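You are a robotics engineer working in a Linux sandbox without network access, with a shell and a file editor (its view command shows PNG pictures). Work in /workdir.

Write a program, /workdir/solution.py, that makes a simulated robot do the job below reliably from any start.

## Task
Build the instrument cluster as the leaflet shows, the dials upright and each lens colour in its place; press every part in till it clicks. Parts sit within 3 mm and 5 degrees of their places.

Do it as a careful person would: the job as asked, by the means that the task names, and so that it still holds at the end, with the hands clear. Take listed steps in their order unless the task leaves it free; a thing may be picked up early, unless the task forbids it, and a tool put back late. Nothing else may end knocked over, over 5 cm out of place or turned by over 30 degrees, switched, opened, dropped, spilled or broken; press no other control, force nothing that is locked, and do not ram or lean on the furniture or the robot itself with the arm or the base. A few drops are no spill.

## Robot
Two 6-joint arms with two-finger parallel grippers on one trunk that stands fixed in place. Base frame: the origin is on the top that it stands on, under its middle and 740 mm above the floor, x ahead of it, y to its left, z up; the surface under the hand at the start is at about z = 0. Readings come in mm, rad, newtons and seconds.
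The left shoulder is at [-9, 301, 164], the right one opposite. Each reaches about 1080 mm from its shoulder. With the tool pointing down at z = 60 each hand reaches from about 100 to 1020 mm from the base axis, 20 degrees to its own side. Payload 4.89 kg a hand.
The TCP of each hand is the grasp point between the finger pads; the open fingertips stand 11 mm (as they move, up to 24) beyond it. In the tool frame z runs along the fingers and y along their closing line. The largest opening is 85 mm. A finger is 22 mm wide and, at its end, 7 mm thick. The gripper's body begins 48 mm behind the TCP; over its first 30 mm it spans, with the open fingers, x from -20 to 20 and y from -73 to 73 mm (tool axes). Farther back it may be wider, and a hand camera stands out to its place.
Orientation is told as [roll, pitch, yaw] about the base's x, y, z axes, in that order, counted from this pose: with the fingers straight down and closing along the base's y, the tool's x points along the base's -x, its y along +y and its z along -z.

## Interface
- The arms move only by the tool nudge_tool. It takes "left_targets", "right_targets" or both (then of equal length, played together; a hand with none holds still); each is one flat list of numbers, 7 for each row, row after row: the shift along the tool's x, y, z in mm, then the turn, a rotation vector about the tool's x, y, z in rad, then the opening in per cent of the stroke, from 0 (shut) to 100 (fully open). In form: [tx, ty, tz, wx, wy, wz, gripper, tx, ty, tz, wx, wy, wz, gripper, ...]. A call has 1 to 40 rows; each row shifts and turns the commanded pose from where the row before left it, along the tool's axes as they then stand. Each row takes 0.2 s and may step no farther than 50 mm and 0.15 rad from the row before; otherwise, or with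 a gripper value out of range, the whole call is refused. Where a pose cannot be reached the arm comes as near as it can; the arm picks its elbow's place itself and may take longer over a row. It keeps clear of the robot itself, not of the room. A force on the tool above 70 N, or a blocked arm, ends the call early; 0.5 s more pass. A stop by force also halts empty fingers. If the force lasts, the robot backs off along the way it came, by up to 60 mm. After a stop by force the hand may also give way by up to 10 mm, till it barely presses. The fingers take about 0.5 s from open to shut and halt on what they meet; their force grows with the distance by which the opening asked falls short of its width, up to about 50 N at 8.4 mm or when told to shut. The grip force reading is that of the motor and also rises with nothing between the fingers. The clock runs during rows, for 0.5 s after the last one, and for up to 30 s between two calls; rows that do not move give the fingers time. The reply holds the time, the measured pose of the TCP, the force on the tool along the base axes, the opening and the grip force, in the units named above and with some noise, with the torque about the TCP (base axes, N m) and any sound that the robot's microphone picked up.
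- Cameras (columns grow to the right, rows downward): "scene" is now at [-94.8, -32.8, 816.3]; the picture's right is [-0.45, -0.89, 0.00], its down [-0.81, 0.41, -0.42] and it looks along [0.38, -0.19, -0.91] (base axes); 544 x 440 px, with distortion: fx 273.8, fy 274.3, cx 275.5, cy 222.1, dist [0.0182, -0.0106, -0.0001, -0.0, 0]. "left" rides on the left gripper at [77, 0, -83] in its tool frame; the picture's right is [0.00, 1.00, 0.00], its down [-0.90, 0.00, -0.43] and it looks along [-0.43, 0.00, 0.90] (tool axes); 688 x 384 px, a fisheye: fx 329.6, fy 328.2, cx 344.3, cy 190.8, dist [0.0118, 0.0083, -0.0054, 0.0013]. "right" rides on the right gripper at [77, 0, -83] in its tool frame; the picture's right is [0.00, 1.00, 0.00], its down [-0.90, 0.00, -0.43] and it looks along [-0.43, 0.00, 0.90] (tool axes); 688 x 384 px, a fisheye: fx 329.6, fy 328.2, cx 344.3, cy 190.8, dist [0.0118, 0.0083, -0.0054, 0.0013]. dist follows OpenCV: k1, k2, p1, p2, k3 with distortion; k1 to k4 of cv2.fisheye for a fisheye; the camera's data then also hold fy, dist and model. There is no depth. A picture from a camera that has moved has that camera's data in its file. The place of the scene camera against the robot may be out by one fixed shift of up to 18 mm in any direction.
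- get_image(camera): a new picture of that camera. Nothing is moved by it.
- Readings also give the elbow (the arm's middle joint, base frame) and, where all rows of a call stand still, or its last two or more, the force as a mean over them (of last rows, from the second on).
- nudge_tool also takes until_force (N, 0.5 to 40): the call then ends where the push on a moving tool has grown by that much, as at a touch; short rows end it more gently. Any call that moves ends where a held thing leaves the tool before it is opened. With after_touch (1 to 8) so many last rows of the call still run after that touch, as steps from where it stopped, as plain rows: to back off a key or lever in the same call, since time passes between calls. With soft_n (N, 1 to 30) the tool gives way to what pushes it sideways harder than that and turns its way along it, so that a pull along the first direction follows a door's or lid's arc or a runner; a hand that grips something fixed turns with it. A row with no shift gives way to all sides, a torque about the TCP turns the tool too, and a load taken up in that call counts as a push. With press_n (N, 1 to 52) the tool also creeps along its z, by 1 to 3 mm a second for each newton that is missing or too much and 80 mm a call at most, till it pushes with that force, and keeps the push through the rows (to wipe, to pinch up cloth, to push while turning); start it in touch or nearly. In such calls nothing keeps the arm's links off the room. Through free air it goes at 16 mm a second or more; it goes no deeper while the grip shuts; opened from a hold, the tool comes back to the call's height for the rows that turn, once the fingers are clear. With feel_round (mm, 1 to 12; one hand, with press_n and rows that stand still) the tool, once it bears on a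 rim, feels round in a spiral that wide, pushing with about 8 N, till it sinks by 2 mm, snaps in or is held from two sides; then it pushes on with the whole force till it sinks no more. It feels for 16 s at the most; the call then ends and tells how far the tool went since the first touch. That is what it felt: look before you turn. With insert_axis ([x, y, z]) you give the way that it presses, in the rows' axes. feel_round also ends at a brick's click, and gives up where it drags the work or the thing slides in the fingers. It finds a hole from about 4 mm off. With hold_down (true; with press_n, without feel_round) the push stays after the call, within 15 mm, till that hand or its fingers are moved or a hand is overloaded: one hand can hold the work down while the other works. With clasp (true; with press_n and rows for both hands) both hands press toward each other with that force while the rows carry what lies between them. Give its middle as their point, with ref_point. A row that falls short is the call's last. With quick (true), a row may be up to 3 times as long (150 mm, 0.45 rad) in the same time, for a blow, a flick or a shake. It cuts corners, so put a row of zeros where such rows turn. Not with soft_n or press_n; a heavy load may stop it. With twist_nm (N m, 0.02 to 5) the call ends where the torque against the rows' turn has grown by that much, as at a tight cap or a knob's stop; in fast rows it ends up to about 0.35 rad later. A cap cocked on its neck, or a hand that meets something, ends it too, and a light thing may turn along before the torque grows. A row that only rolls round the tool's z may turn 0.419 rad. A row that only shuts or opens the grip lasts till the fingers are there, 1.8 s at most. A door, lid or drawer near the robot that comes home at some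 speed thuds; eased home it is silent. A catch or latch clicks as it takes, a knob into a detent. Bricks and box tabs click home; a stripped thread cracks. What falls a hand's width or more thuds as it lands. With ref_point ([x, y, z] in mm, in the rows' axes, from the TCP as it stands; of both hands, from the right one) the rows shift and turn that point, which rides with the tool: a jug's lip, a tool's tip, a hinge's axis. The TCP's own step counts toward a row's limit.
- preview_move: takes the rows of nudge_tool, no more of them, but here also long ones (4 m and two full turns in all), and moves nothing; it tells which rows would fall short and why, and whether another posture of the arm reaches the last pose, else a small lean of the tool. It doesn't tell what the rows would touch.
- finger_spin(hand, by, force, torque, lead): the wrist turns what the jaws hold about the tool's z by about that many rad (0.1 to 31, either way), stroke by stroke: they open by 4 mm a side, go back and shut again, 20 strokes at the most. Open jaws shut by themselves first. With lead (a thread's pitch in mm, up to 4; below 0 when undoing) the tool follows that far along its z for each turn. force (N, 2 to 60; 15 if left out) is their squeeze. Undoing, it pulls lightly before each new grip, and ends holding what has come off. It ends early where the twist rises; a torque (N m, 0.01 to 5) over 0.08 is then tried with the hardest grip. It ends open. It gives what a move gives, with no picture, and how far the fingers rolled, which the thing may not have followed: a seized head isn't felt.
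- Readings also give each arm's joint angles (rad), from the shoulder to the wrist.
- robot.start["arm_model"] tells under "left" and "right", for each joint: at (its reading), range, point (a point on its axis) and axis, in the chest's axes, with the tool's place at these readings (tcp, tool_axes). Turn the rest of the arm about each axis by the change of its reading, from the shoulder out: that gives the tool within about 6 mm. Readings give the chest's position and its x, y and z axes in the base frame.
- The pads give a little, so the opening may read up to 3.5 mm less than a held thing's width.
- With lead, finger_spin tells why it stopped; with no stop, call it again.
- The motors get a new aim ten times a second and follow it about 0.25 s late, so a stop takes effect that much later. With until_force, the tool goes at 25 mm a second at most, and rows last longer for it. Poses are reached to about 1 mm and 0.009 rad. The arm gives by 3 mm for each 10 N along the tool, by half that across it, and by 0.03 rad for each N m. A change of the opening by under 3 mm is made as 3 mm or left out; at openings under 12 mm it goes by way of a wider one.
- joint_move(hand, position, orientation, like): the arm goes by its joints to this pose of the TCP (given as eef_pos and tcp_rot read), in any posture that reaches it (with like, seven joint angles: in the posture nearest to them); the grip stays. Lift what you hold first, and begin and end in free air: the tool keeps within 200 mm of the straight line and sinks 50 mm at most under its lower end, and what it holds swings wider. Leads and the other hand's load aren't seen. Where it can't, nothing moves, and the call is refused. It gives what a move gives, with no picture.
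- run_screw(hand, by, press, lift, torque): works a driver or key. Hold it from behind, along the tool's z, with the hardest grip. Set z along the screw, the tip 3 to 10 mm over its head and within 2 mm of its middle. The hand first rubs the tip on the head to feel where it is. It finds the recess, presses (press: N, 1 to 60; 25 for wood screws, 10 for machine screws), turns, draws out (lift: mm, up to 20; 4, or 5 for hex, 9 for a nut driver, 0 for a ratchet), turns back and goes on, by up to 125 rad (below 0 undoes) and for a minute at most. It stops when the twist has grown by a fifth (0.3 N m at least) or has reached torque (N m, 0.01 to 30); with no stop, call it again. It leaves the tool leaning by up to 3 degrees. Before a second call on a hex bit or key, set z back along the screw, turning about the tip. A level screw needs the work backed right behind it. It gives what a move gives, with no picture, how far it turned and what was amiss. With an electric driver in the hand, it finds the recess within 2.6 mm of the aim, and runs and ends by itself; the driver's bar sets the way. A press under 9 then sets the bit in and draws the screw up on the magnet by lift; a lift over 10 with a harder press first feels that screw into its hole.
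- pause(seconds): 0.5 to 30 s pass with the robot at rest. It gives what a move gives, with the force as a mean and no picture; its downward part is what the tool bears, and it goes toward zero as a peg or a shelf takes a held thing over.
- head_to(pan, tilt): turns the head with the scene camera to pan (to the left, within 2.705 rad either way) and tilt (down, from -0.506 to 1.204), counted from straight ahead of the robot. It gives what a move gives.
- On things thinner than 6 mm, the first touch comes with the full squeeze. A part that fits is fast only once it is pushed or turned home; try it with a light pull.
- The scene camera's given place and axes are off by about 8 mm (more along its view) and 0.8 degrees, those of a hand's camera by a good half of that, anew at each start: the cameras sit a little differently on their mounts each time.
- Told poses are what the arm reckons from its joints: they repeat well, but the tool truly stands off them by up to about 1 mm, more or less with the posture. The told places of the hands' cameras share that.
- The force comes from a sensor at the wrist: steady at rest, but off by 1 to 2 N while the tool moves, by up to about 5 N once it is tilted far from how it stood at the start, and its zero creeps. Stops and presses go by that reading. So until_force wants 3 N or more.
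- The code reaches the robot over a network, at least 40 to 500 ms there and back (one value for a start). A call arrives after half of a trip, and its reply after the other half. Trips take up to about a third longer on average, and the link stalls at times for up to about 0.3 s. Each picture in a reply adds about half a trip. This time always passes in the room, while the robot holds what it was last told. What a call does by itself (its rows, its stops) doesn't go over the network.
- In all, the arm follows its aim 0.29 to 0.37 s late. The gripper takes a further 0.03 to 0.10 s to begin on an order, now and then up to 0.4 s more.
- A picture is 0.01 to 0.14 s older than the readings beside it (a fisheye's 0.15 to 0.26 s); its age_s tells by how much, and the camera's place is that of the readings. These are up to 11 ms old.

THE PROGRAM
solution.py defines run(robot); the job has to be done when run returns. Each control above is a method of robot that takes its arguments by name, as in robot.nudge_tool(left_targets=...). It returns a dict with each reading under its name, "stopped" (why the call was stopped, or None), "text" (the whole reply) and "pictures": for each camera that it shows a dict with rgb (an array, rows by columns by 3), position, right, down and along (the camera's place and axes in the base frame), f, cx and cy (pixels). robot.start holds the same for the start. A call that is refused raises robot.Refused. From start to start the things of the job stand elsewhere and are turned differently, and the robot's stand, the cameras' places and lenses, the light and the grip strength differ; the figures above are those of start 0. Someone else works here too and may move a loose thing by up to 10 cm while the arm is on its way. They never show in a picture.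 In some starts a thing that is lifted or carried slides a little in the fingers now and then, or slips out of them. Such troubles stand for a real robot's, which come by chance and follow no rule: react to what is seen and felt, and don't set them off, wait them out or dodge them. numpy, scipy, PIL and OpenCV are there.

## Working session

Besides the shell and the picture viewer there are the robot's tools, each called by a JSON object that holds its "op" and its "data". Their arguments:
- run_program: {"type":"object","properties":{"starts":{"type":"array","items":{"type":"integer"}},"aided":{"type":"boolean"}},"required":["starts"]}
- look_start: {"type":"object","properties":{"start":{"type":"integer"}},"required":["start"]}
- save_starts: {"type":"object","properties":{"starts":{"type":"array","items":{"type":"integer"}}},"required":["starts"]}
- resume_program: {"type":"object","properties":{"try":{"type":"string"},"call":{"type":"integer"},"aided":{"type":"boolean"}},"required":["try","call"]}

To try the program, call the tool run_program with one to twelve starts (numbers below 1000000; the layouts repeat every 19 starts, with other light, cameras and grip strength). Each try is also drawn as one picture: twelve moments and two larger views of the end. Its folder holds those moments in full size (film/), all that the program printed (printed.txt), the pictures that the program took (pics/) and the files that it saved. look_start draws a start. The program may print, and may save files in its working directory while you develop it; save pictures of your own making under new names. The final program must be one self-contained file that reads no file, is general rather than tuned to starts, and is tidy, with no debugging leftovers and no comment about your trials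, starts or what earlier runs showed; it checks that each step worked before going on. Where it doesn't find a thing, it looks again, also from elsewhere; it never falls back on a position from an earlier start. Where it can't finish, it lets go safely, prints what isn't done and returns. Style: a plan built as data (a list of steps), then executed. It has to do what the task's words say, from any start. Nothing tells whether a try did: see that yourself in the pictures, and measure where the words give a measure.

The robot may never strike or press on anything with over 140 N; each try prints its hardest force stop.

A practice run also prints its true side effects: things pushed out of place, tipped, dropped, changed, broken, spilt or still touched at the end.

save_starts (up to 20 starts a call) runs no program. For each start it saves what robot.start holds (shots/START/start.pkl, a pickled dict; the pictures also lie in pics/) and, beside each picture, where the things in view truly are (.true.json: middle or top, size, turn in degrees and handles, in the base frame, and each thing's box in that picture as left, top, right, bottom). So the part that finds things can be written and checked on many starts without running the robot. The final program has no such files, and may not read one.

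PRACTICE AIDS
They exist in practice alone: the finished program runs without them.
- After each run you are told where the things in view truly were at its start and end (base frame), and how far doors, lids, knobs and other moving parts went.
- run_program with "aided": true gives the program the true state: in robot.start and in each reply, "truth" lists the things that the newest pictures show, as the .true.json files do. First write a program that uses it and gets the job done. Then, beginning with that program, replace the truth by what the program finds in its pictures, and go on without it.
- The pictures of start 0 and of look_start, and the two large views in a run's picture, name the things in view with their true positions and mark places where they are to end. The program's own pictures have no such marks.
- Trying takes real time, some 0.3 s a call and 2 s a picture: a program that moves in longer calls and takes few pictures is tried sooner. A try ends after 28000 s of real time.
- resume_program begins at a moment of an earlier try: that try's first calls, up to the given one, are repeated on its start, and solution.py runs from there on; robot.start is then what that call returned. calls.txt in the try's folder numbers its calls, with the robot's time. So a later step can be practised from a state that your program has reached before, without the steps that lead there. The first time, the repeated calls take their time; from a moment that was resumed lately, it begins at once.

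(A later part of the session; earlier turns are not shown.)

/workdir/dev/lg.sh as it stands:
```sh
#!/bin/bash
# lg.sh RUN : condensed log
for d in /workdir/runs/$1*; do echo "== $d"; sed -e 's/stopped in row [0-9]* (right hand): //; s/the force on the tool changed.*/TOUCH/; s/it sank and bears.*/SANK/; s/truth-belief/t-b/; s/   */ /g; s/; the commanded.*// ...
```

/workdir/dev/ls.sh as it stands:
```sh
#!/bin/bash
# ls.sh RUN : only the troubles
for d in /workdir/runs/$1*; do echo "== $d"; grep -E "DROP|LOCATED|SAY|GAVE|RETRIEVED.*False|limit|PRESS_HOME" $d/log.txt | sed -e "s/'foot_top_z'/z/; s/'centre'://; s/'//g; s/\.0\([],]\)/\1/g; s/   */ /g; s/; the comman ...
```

```bash
cd /workdir; ls; dev/ls.sh 063_start146; dev/lg.sh 063_start146 | tail -80
```

```text
__pycache__
cases
dev
pics
runs
shots
solution.py
src
start0
== /workdir/runs/063_start146
 344 643 PRESS_HOME cover True
 480 859   stopped in row 7 (right hand): the held thing left the tool
 561 988 LOCATED orange lens [ 16.1 -187.9 7.9] axis [-0.04 0. 1. ] tilt 0 score 4.7 TRUE { [17, -188, 8], yaw: 124, tilt: 0, z: [0, 16]}
 561 988 RETRIEVED orange lens False
 572 1006   stopped in row 7 (right hand): the held thing left the tool
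 626 1069   it is not to be found.
 711 1223 {} [ 77.5 -194.6 34.7] F [-1. -0. 0.] w 19.5 [] stopped in row 2 (right hand): the force on the tool passed its limit at 70 N (the readings are from after the stop)
 711 1223   stopped in row 2 (right hand): the force on the tool passed its limit at 70 N (the readings are from after the stop)
 754 1265   it is not to be seen.
 808 1342   it is not to be found.
 847 1396   it is not to be seen.
 901 1475   it is not to be found.
 903 1494 SAY Stopped: the orange lens would not go into hole 5.
 905 1496 SAY Not done: the orange lens is not in hole 5.
 905 1496 SAY calls 905 clock 1495.9
 389 719 preview: right hand would fall short: row 10, 11, 12, 13, 14, 15, 16, 17, 18, 19, 20, 21, 22, 23, 24, 25, 26, 27, 28, 29 (row 10: the arm w
   (14 previews)
 407 743 take at [ 102 -318 1] az-105 lean-0.60 w22 fit0 edge0 room5.0 free16 score 0.95
 410 748 down miss [-0.4 -0.7 0.5] green lens free16
 413 751 gripped 21.4
 421 764 {'until_force': 5} [177.1 -89.9 29.7] F [-1. -1. 2.] w 21.4 [] TOUCH
 421 764 lowered at [ 180 -100 1] az-75 lean-0.60 w22 fit0 edge0 room5.0 free40 miss [-0.1 -0.5 0.1]
 421 764 release miss [-0.2 -0.4 0.1] F [-1. -1. 2.]
 432 779 take at [ 180 -101 1] az45 lean0.00 w22 fit1 edge0 room5.0 free40 score 0.84
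 435 785 down miss [0.6 0.2 0.1] green lens free40
 437 786 gripped 21.8
 441 794 {'until_force': 5} [ 307.8 -222.6 75.6] F [-0. -1. 0.] w 21.8 [] TOUCH
 441 794 lowered at [ 307 -223 43] az14 lean0.00 w22 fit1 edge0 room3.0 free40 miss [ 0.3 -0.2 1.9]
 442 800 {'press_n': 35, 'feel_round': 4} [ 307.2 -222.7 74.2] F [-0. -0. 2.] w 21.8 ['heard: snap'] SANK
 443 801 release miss [-0. -0.1 0.5] F [-1. -0. 1.]
 446 804 STEP red lens hole 4
 450 809 take at [ 434 -244 1] az0 lean0.00 w22 fit1 edge0 room5.0 free40 score 0.83
 453 815 down miss [ 0.3 -0.3 0.7] red lens free40
 455 817 gripped 21.8
 464 831 {'until_force': 5} [ 307.2 -287. 76.1] F [-1. -0. 1.] w 21.8 [] TOUCH
 464 831 lowered at [ 307 -287 43] az0 lean0.00 w22 fit1 edge0 room3.6 free40 miss [-0.2 -0.4 1.8]
 465 837 {'press_n': 35, 'feel_round': 4} [ 307.2 -286.4 74.6] F [ 1. -0. 2.] w 21.8 ['heard: snap'] SANK
 466 838 release miss [0.1 0. 0.4] F [ 1. -0. 0.]
 469 841 STEP orange lens hole 1
 473 849 take at [ 61 -250 1] az-90 lean-0.30 w22 fit1 edge0 room5.0 free40 score 0.84
 476 855 down miss [-0. 0.2 -0.6] orange lens free40
 478 856 gripped 21.4
 480 859 {} [ 86. -223.2 51.8] F [-1. -0. 1.] w 0.0 [] the held thing left the tool
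 480 859 SAY The orange lens for hole 1: the held thing left the tool
 482 860 LOCATE orange lens cpu 68
 482 860 SEARCH orange lens
 543 954 preview: right hand would fall short: row 12, 13, 14, 15, 16, 17, 18, 19, 20 (row 12: the arm would meet the robot's body; short by 14.0 mm
 544 954 preview: right hand would fall short: row 12, 13, 14, 15, 16, 17, 18, 19, 20 (row 12: the arm would meet the robot's body; short by 14.0 mm
   (5 previews)
 561 988 LOCATED orange lens [ 16.1 -187.9 7.9] axis [-0.04 0. 1. ] tilt 0 score 4.7 TRUE {'centre': [17.0, -188.0, 8.0], 'yaw': 124.0, 'tilt': 0, 'foot_top_z': [0.0, 16.0]} cpu 90
 561 988 RETRIEVED orange lens False
 565 996 take at [ 16 -188 1] az59 lean0.15 w22 fit1 edge0 room5.0 free40 score 0.87
 568 1002 down miss [-0.1 0.2 -0.2] orange lens free40
 570 1004 gripped 21.4
 572 1006 {} [ 74.6 -161.6 50. ] F [ 0. -0. 1.] w 0.0 [] the held thing left the tool
 572 1006 SAY The orange lens for hole 1: the held thing left the tool
 574 1007 LOCATE orange lens cpu 93
 574 1007 SEARCH orange lens
 626 1069 SAY The orange lens for hole 1: it is not to be found.
 632 1096 take at [ 438 -413 1] az-15 lean0.00 w22 fit1 edge0 room5.0 free40 score 0.74
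 635 1103 down miss [0.2 0.5 0.1] orange lens free40
 637 1104 gripped 21.8
 643 1116 {'until_force': 5} [ 307.4 -189.9 75.5] F [-0. -0. 2.] w 21.8 [] TOUCH
 643 1116 lowered at [ 307 -191 43] az-59 lean0.00 w22 fit1 edge0 room2.9 free40 miss [0.5 0.7 1.9]
 644 1123 {'press_n': 35, 'feel_round': 4} [ 307.2 -190.3 74.3] F [-0. -0. 1.] w 21.8 ['heard: snap'] SANK
 645 1124 release miss [0.3 0.6 0.7] F [-1. -0. 0.]
 648 1127 STEP blue lens hole 3
 652 1133 take at [ 452 -299 1] az0 lean0.00 w22 fit1 edge0 room5.0 free40 score 0.91
 655 1138 down miss [ 0.3 0.2 -0.1] blue lens free40
 657 1140 gripped 21.8
 661 1147 {'until_force': 5} [ 307.6 -254.6 77.9] F [-2. 0. -0.] w 21.8 [] TOUCH
 661 1147 lowered at [ 307 -255 43] az59 lean0.00 w22 fit1 edge0 room2.9 free40 miss [ 0.5 -0.3 4.3]
 662 1153 {'press_n': 35, 'feel_round': 4} [ 307.4 -254.1 74.1] F [-1. -0. 2.] w 21.8 ['heard: snap'] SANK
 663 1154 release miss [ 0. -0.4 0.5] F [-1. -0. 1.]
 666 1157 STEP orange lens hole 5
 666 1157 SURVEY
 707 1217 take at [ 76 -198 1] az59 lean0.15 w22 fit1 edge0 room5.0 free40 score 0.92
 710 1222 down miss [-0.1 -0.5 0.2] orange lens free40
 711 1223 {} [ 77.5 -194.6 34.7] F [-1. -0. 0.] w 19.5 [] the force on the tool passed its limit at 70 N (the readings are from after the stop)
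 711 1223 SAY The orange lens for hole 5: the force on the tool passed its limit at 70 N (the readings are from after the stop)
 715 1229 {} [ 74.2 -191. 101.4] F [-0. -1. -1.] w 70.6 ['heard: thud'] 
 716 1230 {} [ 74.3 -191. 101.4] F [-0. -0. -1.] w 70.6 ['heard: thud'] 
 717 1230 SURVEY
 754 1265 SAY The orange lens for hole 5: it is not to be seen.
 756 1282 LOCATE orange lens cpu 150
 756 1282 SEARCH orange lens
 808 1342 SAY The orange lens for hole 5: it is not to be found.
 810 1360 SURVEY
 847 1396 SAY The orange lens for hole 5: it is not to be seen.
 849 1414 LOCATE orange lens cpu 186
 849 1414 SEARCH orange lens
 901 1475 SAY The orange lens for hole 5: it is not to be found.
 903 1494 SAY Stopped: the orange lens would not go into hole 5.
 905 1496 SAY Not done: the orange lens is not in hole 5.
 905 1496 SAY calls 905 clock 1495.9 cpu 205
```

```bash
cd /workdir; ls runs/063_start146 runs/063_start146/film; ls runs/063_start146/pics | wc -l; sed -n '700,720p' runs/063_start146/calls.txt | cut -c1-260; grep -n "^ *\(70[0-9]\|71[0-9]\) " runs/063_start146/log.txt | cut -c1-330
```

```text
runs/063_start146:
calls.txt
film
film.png
loc.pkl
log.txt
pics
printed.txt
rec.pkl
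settle.pkl
solution.py
states.pkl

runs/063_start146/film:
00_0s.png
01_34s.png
02_75s.png
03_153s.png
04_230s.png
05_338s.png
06_478s.png
07_674s.png
08_884s.png
09_1103s.png
10_1290s.png
11_1496s.png
270
700 1188.8 s preview_move
701 1191.2 s nudge_tool
702 1192.2 s nudge_tool
703 1192.3 s get_image
704 1208.8 s preview_move
705 1215.8 s nudge_tool
706 1216.8 s nudge_tool
707 1216.9 s get_image
708 1218.5 s nudge_tool
709 1219.7 s nudge_tool
710 1222.1 s nudge_tool
711 1223.3 s nudge_tool
712 1223.5 s preview_move
713 1224.8 s nudge_tool
714 1225.7 s preview_move
715 1228.7 s nudge_tool
716 1229.7 s nudge_tool
717 1229.8 s get_image
718 1231.5 s nudge_tool
719 1231.6 s preview_move
720 1235.5 s nudge_tool
193: 707  1217   take at [  76 -198    1] az59 lean0.15 w22 fit1 edge0 room5.0 free40 score 0.92
194: 710  1222   down miss [-0.1 -0.5  0.2] orange lens free40
195: 711  1223     {} [  77.5 -194.6   34.7] F [-1. -0.  0.] w 19.5 [] stopped in row 2 (right hand): the force on the tool passed its limit at 70 N (the readings are from after the stop); the commanded pose is now the me
196: 711  1223   SAY The orange lens for hole 5: stopped in row 2 (right hand): the force on the tool passed its limit at 70 N (the readings are from after the stop); the commanded pose is now the measured one.
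197: 715  1229     {} [  74.2 -191.   101.4] F [-0. -1. -1.] w 70.6 ['heard: thud'] 
198: 716  1230     {} [  74.3 -191.   101.4] F [-0. -0. -1.] w 70.6 ['heard: thud'] 
199: 717  1230   SURVEY
```

```bash
cd /workdir; wc -l src/*.py; cat src/h_work.py
```

```text
    88 src/a_geometry.py
   209 src/b_arm.py
   126 src/c_view.py
   365 src/d_parts.py
   164 src/e_find.py
   250 src/e_stray.py
    98 src/f_bench.py
   224 src/g_plan.py
   506 src/h_work.py
  2030 total
# ---------------------------------------------------------------------------------------------
# Doing the work
# ---------------------------------------------------------------------------------------------

CAMERA_PLACE, CAMERA_AXIS = np.array([77.0, 0.0, -83.0]), np.array([-0.43, 0.0, 0.903])
# Places of the camera over the bench, and shifts of them all for a second and third look
SURVEY = [(420, -480), (420, -250), (420, -20), (240, 0), (120, -10), (90, -200), (240, -250), (240, -480), (130, -570)]
SURVEY_SHIFTS = [(0, 0), (30, 50), (-20, -40)]
# Sides from which to look at a place: yaw, lean and distance
HOUSING_LOOKS = [(0, 0.1, 230), (0, 0.45, 180), (0.8, 0.6, 210), (1.57, 0, 190), (1.2, 0.3, 200),
                 (0, -0.15, 200), (-0.8, 0.6, 210), (-1.57, 0, 190), (-1.2, 0.3, 200)]
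STRAY_LOOKS = [(0, 0.3, 170), (0, -0.3, 170), (1.3, -0.3, 170), (2.5, -0.3, 170), (-1.3, -0.3, 170), (-2.5, -0.3, 170),
               (0, 0.9, 190)]
BEFORE_HOUSING = (-110, 0, 0)
PARKED_REACH, PARKED_HEIGHT = 280, 640
TRIES = 16
PLAIN_FIT = 1.3
HARDEST_PUSH = 52


def aimed(camera_place, axes):
    """The tool's pose, with these axes, that puts the camera at a place."""
    return pose(camera_place - axes @ CAMERA_PLACE, axes)


def overhead(place):
    """Poses with the camera straight over a place."""
    return [aimed(place + 190 * UP, attitude(yaw, lean)) for lean in (0.25, 0.5) for yaw in (0, 0.8, -0.8, 1.6)]


class Assembler:
    """Carries out the steps of the plan.

    kind, grip and width tell what the hand holds. done maps each finished step to its part. astray maps the
    kind of a part that is not known to lie properly to where it was last, or to None if that is unknown."""

    def __init__(self, robot):
        self.robot, self.hand, self.linkage = robot, Hand(robot, "right"), Linkage(robot.start, "right")
        self.camera, self.bench = Camera(), Bench()
        self.planner = Planner(self.linkage, self.bench)
        self.kind = self.grip = self.width = None
        self.done, self.astray, self.memories, self.surveys_left, self.vain = {}, {}, [], [], []

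    # Moving and looking

    def shape(self):
        """Balls that fill the hand and its load."""
        if self.grip:
            return np.vstack([gripper_shape(self.grip.width), load_shape(self.kind, self.grip)])
        return gripper_shape(self.hand.opening)

    def lost(self):
        """Tell whether the load has left the fingers."""
        return self.grip and self.hand.width < 0.5 * self.width

    def move(self, *goals, **options):
        """Go through the goals on straight ways; being stopped is a trouble."""
        if not self.hand.move(*goals, **options):
            raise Trouble(self.hand.stopped)

    def go(self, goal, then=()):
        """Move to the goal, if there is a way and the poses after it can be reached too."""
        if self.bench.room(self.linkage.links(goal)[1]) < 3:
            return False
        if not self.grip and self.bench.room(placed(goal, self.shape())) < 3:
            return False
        for way in itertools.islice(self.planner.ways(self.hand.aim, goal, self.shape(), bool(self.grip)), 3):
            if self.hand.can_go([*way, *then]):
                self.move(*way, step=20 if self.grip else 45, rest=1)
                return True
        return False

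    def go_over(self, stance, goal):
        """Move to the goal over a stance, if the arm can get down into that.

        The robot judges by the fingers as they stand, so where it is tight they first open as they will there."""
        if stance.freedom < SURE_FREEDOM and abs(self.hand.width - stance.opening) > 4:
            self.move(self.hand.aim, opening=stance.opening, rest=1)
        self.hand.opening = 70.0
        return self.go(goal, then=[stance.above(40), stance.tool])

    def touch(self, by):
        """Move slowly until something resists."""
        self.hand.move(shifted(self.hand.aim, by), step=3, until_force=5)

    def push(self, force, by=0.0, rest=9, **options):
        """Bear straight down with this force, standing still or going along."""
        down = [float(share) for share in -self.hand.aim[2, :3]]
        self.hand.move(shifted(self.hand.aim, by), step=3, rest=rest, press_n=force, insert_axis=down, **options)

    def ease_off(self):
        """Take the push off, so that nothing springs when the fingers open."""
        self.hand.move(self.hand.pose, step=3)

    def rise(self, height):
        """Go up: straight, or aslant where the arm would meet itself. Coming off a thing may stop the first move."""
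        outward = unit((self.hand.aim[:3, 3] - self.linkage.shoulder) * [1, 1, 0])
        goals = [shifted(self.hand.aim, height * (UP + slant * outward)) for slant in (0, 0.2, 0.5)]
        goal = next((goal for goal in goals if self.hand.can_go([goal])), goals[0])
        if not self.hand.move(goal, step=10):
            self.hand.move(goal, step=10)

    def look(self):
        """A picture taken at rest, with the robot itself masked out."""
        self.move(self.hand.aim)
        tool = self.hand.pose
        gripper = placed(tool, gripper_shape(round(self.hand.width)))
        shape = np.vstack([*self.linkage.links(tool), self.linkage.others, gripper])
        return View(self.robot.get_image(camera="right")["pictures"]["right"], tool, self.camera, shape)

    def look_round(self, place, looks):
        """Pictures of a place from those of the sides that can be reached."""
        self.hand.opening = STROKE
        tools = [aimed(place - distance * attitude(yaw, lean) @ CAMERA_AXIS, attitude(yaw, lean))
                 for yaw, lean, distance in looks]
        return [self.look() for tool in tools if self.go(tool)]

    def survey(self, shift):
        """Pictures of the whole bench from above."""
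        self.move(shifted(self.hand.aim, max(0, 130 - self.hand.aim[2, 3]) * UP), opening=STROKE)
        views = []
        for place in SURVEY:
            way = self.linkage.swing(self.hand.aim, aimed(np.r_[np.add(place, shift), 330], attitude(0, 0.25)))
            if self.hand.can_go(way):
                self.move(*way, rest=1)
                views.append(self.look())
        return views

    def park_left_arm(self):
        """Fold the idle arm up out of the way. It does not pan, so that its shoulder sweeps over nothing."""
        hand, linkage = Hand(self.robot, "left"), Linkage(self.robot.start, "left")
        posture = linkage.posture(hand.pose)
        posture[1:3] = PARKED_REACH, PARKED_HEIGHT
        raised = shifted(hand.pose, 100 * UP)
        if not hand.move(raised, *linkage.swing(raised, linkage.tool(posture)), rest=1):
            raise Trouble("the left arm does not get out of the way")
        self.linkage.others = np.vstack([HEAD_POST, linkage.links(hand.pose)[0]])

    def prepare(self):
        """Get to know the workplace; if the pictures do not tell, look again from other places."""
        self.park_left_arm()
        for shift in SURVEY_SHIFTS:
            try:
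                self.camera, self.bench.floor = Camera(), 0.0
                return self.map_bench(self.survey(shift))
            except Trouble as trouble:
                print(f"The workplace: {trouble}.")
                self.rise(30)
        raise Trouble("the workplace cannot be made out")

    def map_bench(self, views):
        """Find the housing, calibrate the camera on it and find what lies round it."""
        housing = find_fixture(HOUSING, views, np.mean(SURVEY, 0), 240, self.bench.floor)
        self.bench.fixed = [housing]
        refine(housing, views, (8, 5))
        self.bench.map_clutter(views)
        close = self.look_round(housing.place + 15 * UP, HOUSING_LOOKS)
        if refine(housing, views + close, (14, 9, 5, 3, 2, 2), calibrate=True) < 0.4:
            raise Trouble("the housing does not look as it should")
        self.bench.floor = housing.place[2]
        rack = find_fixture(RACK, views, carry(housing.frame, BEFORE_HOUSING), 80, self.bench.floor)
        refine(rack, views)
        self.bench.fixed.append(rack)
        self.bench.notice(views)
        self.bench.map_clutter(views + close)
        self.remember(views + close)

    def remember(self, views):
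        """Keep pictures to compare later ones with, should a part fall."""
        self.memories += [(view.bared(self.bench.loose), list(self.bench.fixed)) for view in views]

    # Taking a part

    def seek(self, kind):
        """A loose part of this kind; if none is known, survey the bench again from other places."""
        if not self.bench.best(kind) and self.surveys_left:
            self.bench.notice(self.survey(self.surveys_left.pop(0)))
        if not self.bench.best(kind):
            self.astray[kind] = None
            raise Trouble("it is not to be seen")
        return self.bench.best(kind)

    def sight(self, part):
        """Look for a part where it was: from here, and if that leaves a doubt, from straight above it."""
        def find_again():
            view = self.look()
            seen = [new for new in self.bench.notice([view], part.place, 110) if new.kind is part.kind]
            return next((new for new in seen if new.overlaps(part)), None), is_gone(view, part)

        found, gone = find_again()
        if not found and not gone and any(self.go(tool) for tool in overhead(part.place)):
            found, gone = find_again()
        if not found:
            self.bench.forget(part)
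        return found

    def approach(self, step):
        """Come over a part and look at it until the grip chosen still suits what the picture shows."""
        part = None
        for _ in range(5):
            part = part or self.seek(step.kind)
            stances = itertools.islice(self.planner.takes(step, part), 40)
            stance = next((stance for stance in stances if self.go_over(stance, stance.lookout)), None)
            if not stance:
                self.bench.forget(part)
                raise Trouble("the hand cannot get at it")
            part = self.sight(part)
            now = part and self.planner.stance(part, stance.grip)
            if now and now.room > min(stance.room - 1, 2) and np.linalg.norm(turn_between(now.tool, stance.tool)) < 0.3:
                if apart(self.hand.aim[:3, 3], stance.lookout[:3, 3]) < 3 or self.go(now.lookout):
                    return now
        raise Trouble("it is never where it was seen")

    def come_down(self, stance):
        """Bring the fingers down into a stance, and check that nothing was in their way."""
        above = stance.above(stance.part.kind.height + 8)
        self.planner.tried.append(stance)
        self.move(stance.above(45), opening=stance.opening)
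        self.move(above, rest=1)
        self.hand.settle(above, inverse(stance.grip.hold)[:3, 3], np.clip(stance.room / 5, 0.4, 1.0))
        self.touch((stance.tool[2, 3] - self.hand.pose[2, 3]) * stance.way_up)
        if self.hand.pose[2, 3] > stance.tool[2, 3] + 2.5:
            self.hand.move(stance.above(30), step=10)
            raise Trouble("the fingers came down on something")

    def drag(self, stance):
        """Draw a part along the bench with the fingertips on its top."""
        self.come_down(stance)
        self.push(8, rest=5)
        self.push(8, by=stance.grip.drag, rest=1)
        self.ease_off()
        self.rise(20)
        stance.part.frame = shifted(stance.part.frame, stance.grip.drag)

    def take(self, stance, tolerance=2.5):
        """Grip a part, and check by the fingers' opening that it is held as planned."""
        part, grip = stance.part, stance.grip
        self.come_down(stance)
        self.move(self.hand.aim, opening=0, rest=1)
        width = self.hand.width
        if abs(width - grip.width) > tolerance:
            if width > 3:
                self.doubt(part)
            self.move(self.hand.aim, opening=stance.opening, rest=1)
            self.move(stance.above(30), step=10)
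            raise Trouble(f"the fingers closed to {width:.0f} mm instead of {grip.width:.0f}")
        inside = inverse(self.hand.pose) @ part.frame
        inside[1, 3] = inverse(grip.hold)[1, 3]
        self.kind, self.grip, self.width = part.kind, Grip(inverse(inside), grip.width, grip.lean, grip.fits), width
        self.bench.forget(part)
        self.planner.tried.clear()
        self.draw_clear()

    def draw_clear(self):
        """Bring the load from under the overhang of the arm's base, and the hand to where it can go straight up."""
        outward = (placed(self.hand.aim, self.shape())[:, :3] - self.linkage.shoulder) * [1, 1, 0]
        distances = np.linalg.norm(outward, axis=1)
        lacking = BASE_OVERHANG + 6 - distances.min()
        if lacking > 0:
            raised = shifted(self.hand.aim, 2 * UP)
            self.move(raised, shifted(raised, lacking * unit(outward[distances.argmin()])), step=8)
        if not self.hand.can_go([shifted(self.hand.aim, 45 * UP)]):
            self.rise(30)

    # Putting it down or in

    def lower(self, stances, hover):
        """Go over the first of the stances that can be reached, and down till something touches."""
        for stance in itertools.islice(stances, 12):
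            above = shifted(stance.tool, hover * UP)
            if self.go(above, then=[shifted(stance.tool, -GIVE * UP)]):
                self.hand.settle(above, inverse(stance.grip.hold)[:3, 3])
                self.touch(-(hover + 4) * UP)
                if self.lost():
                    raise Trouble("it slipped out of the fingers")
                return stance
        raise Trouble("the hand cannot get there")

    def release(self, stance):
        """Open the fingers as far as there is room, and lift them away."""
        self.move(self.hand.aim, opening=stance.opening, rest=1)
        self.kind = self.grip = None
        self.rise(25)

    def lay_down(self):
        """Put the held part on a free place of the bench; give it as it lies there."""
        stance = self.lower(self.planner.rests(self.kind, self.grip, self.hand.aim[:3, 3]), 12)
        self.release(stance)
        self.bench.loose.append(stance.part)
        self.planner.rested.append(stance.part.place)
        return stance.part

    def put_in(self, step):
        """Feel the held part into its place and push; give the part as it stands, and whether it clicked."""
        clicks = self.hand.clicks
        stance = self.lower(self.planner.seats(step, self.grip), step.hover)
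        self.push(step.push, feel_round=4)
        wandered = apart(self.hand.pose[:3, 3], stance.tool[:3, 3]) > 6.5
        if self.hand.clicks == clicks and not wandered:
            self.push(HARDEST_PUSH)
        self.ease_off()
        if self.hand.clicks == clicks and (wandered or self.hand.pose[2, 3] > stance.tool[2, 3] + 3):
            raise Trouble("it does not enter")
        self.release(stance)
        return stance.part, self.hand.clicks > clicks

    def press_home(self, part, was_home=False):
        """Push a part that stands in its place with the fingertips; tell whether it is home then.

        Only a click proves that, unless the part has clicked before and still stands as high as it should."""
        clicks = self.hand.clicks
        self.move(self.hand.aim, opening=part.kind.top[2], rest=1)
        stance = self.lower(self.planner.presses(part), 14)
        level = abs(self.hand.pose[2, 3] - stance.tool[2, 3]) < 2.5
        self.push(0.6 * HARDEST_PUSH, rest=5)
        if self.hand.clicks == clicks:
            self.push(HARDEST_PUSH)
        self.ease_off()
        self.rise(25)
        return self.hand.clicks > clicks or was_home and level

    # Getting back a part that fell or did not go in

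    def doubt(self, part):
        """It is no longer known how this part lies."""
        self.bench.forget(part)
        self.astray[KINDS[part.kind.name]] = carry(part.frame, part.kind.height / 2 * UP)

    def inspect(self, kind, place, sightings=()):
        """Look at a place from all sides, and tell how a part of this kind lies there if it does."""
        known = list(self.bench.loose)
        self.bench.loose.append(Part(kind, pose(place)))
        try:
            close = [Sighting(view, known) for view in self.look_round(place, STRAY_LOOKS)]
        finally:
            self.bench.loose = known
        return fit_stray(kind, place, [*sightings, *close], self.bench.floor)

    def search(self, kind):
        """Go over the bench again to see what is new, and inspect what looks most like the part."""
        self.hand.opening = STROKE
        again = [(self.look(), before, fixed) for before, fixed in self.memories if self.go(before.tool)]
        others = [other for other in LOOSE_KINDS if other not in self.astray]
        self.bench.notice([view for view, _, _ in again[:len(SURVEY)]], kinds=others)
        known = self.bench.fixed + self.bench.loose
        sightings = [Sighting(view, [part for part in known if part not in fixed], before)
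                     for view, before, fixed in again]
        leads = []
        for place, newness in new_places(kind, sightings, self.bench)[:6]:
            guess = fit_stray(kind, place, sightings, self.bench.floor)
            bonus = 6 * min(newness, 0.3) - 2 * sum(apart(place, other) < 20 for other in self.vain)
            leads.append((guess.score + bonus, bonus, place))
        strays = []
        for _, bonus, place in sorted(leads, key=lambda lead: -lead[0])[:3]:
            stray = self.inspect(kind, place, sightings)
            strays.append((stray.score + bonus, stray))
            if stray.score > PLAIN_FIT:
                return stray
        return max((pair for pair in strays if pair[0] > 0.3), key=lambda pair: pair[0], default=(0, None))[1]

    def locate(self, kind):
        """Find a stray: where it was last, or else anywhere on the bench."""
        if self.astray[kind] is not None:
            stray = self.inspect(kind, self.astray[kind])
            if stray.score > PLAIN_FIT:
                return stray
        stray = self.search(kind)
        if not stray:
            del self.astray[kind]
            raise Trouble("it is not to be found")
        return stray

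    def retrieve(self, step):
        """Push a stray home if it fell into a seat of its kind; else see to it that it lies properly on the bench."""
        kind = step.kind
        stray = self.locate(kind)
        self.astray[kind] = stray.middle
        for other in (other for other in PLAN if other.kind is kind and other not in self.done):
            seat = self.planner.seat(other)
            if stray.sits_in(seat, other.keyed) and self.press_home(seat, was_home=self.sprung() < 0):
                return self.tick_off(other, seat)
        if not stray.tilt and stray.frame[2, 3] < self.bench.floor + 3:
            if any(part.kind is kind for part in self.bench.notice(stray.views[:4], stray.middle, 10)):
                del self.astray[kind]
                return
        self.rescue(step, stray)

    def rescue(self, step, stray):
        """Bring a stray to a free place on the bench and turn it right way up, or as far as one grip allows."""
        parts = stray.parts()
        self.vain.append(stray.middle)
        self.bench.loose.append(parts[0])
        try:
            stances = self.planner.rescues(stray, parts) if stray.tilt else self.planner.takes(step, parts[0])
            stance = next((stance for stance in itertools.islice(stances, 30)
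                           if self.go_over(stance, stance.above(45))), None)
            if not stance:
                raise Trouble("the hand cannot get at it")
            if stance.grip.drag is not None:
                self.drag(stance)
                return self.doubt(stance.part)
            self.take(stance, tolerance=6)
        finally:
            self.bench.forget(parts[0])
        self.vain.clear()
        if stray.tilt:
            left, self.grip = righted(stray.kind, stray.tilt, self.grip)
            self.kind = toppled(stray.kind, left)
        self.doubt(self.lay_down())

    # The steps of the plan

    def sprung(self):
        """How many more steps are taken for done than the clicks and pops bear out."""
        return len(self.done) - self.hand.catches

    def tick_off(self, step, part):
        """Note that a step is done; if its part changes the housing's looks, take new pictures to remember."""
        del self.astray[step.kind]
        self.bench.fixed.append(part)
        self.done[step] = part
        self.hand.catches = min(self.hand.catches, len(self.done))
        if step.hides:
            del self.memories[len(SURVEY):]
            self.remember(self.look_round(self.bench.fixed[0].place + 30 * UP, HOUSING_LOOKS[:4]))

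    def fit(self, step):
        """Take a step's part and put it in, or only move it to where that can be done."""
        stance = self.approach(step)
        if stance.grip.drag is not None:
            return self.drag(stance)
        self.take(stance)
        if not self.grip.fits:
            return self.lay_down()
        part, clicked = self.put_in(step)
        self.doubt(part)
        if not clicked and not self.press_home(part):
            raise Trouble("it did not click")
        self.tick_off(step, part)

    def reopen(self, step):
        """Take a step that was done for undone."""
        part = self.done.pop(step)
        self.bench.fixed.remove(part)
        self.doubt(part)

    def press_again(self):
        """Something was heard to pop out: push the parts within reach, newest first, until it has clicked again.

        If none clicks and none is amiss, the newest one is put in anew."""
        clicks, newest_first = self.hand.clicks, list(reversed(self.done))
        for step in newest_first:
            if not self.press_home(self.done[step], was_home=True):
                return self.reopen(step)
            if self.hand.clicks > clicks:
                return
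            if step.hides:
                break
        self.reopen(newest_first[0])

    def carry_out(self, step):
        """Work at a step, clearing up what goes wrong on the way, until its part is home."""
        self.surveys_left, self.planner.rested = list(SURVEY_SHIFTS), []
        for _ in range(TRIES):
            try:
                if self.grip:
                    self.doubt(self.lay_down())
                elif self.sprung() > 0:
                    self.press_again()
                elif step.kind in self.astray:
                    self.retrieve(step)
                elif self.surveys_left or self.bench.best(step.kind):
                    self.fit(step)
            except (Trouble, self.robot.Refused) as trouble:
                print(f"The {step.kind.name} for {step.where}: {trouble}.")
                if self.lost():
                    self.kind = self.grip = None
                    self.astray[step.kind] = None
                self.rise(30)
            if step in self.done and self.sprung() <= 0:
                return
        raise Trouble(f"the {step.kind.name} would not go into {step.where}")

    def withdraw(self):
        """Let go of what is still held, as low as it will go, and take the hand clear."""
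        if self.grip:
            self.touch(-self.hand.aim[2, 3] * UP)
            self.hand.move(self.hand.aim, opening=self.grip.width + 8, rest=1)
        self.rise(max(0, 180 - self.hand.aim[2, 3]))


def run(robot):
    """Do the steps of the plan in their order, and tell which of them are left undone."""
    assembler = Assembler(robot)
    try:
        assembler.prepare()
        while len(assembler.done) < len(PLAN):
            assembler.carry_out(next(step for step in PLAN if step not in assembler.done))
    except (Trouble, robot.Refused) as trouble:
        print(f"Stopped: {trouble}.")
    assembler.withdraw()
    for step in PLAN:
        if step not in assembler.done:
            print(f"Not done: the {step.kind.name} is not in {step.where}.")
    if assembler.sprung() > 0:
        print("Not done: a part that popped out is not home again.")
```

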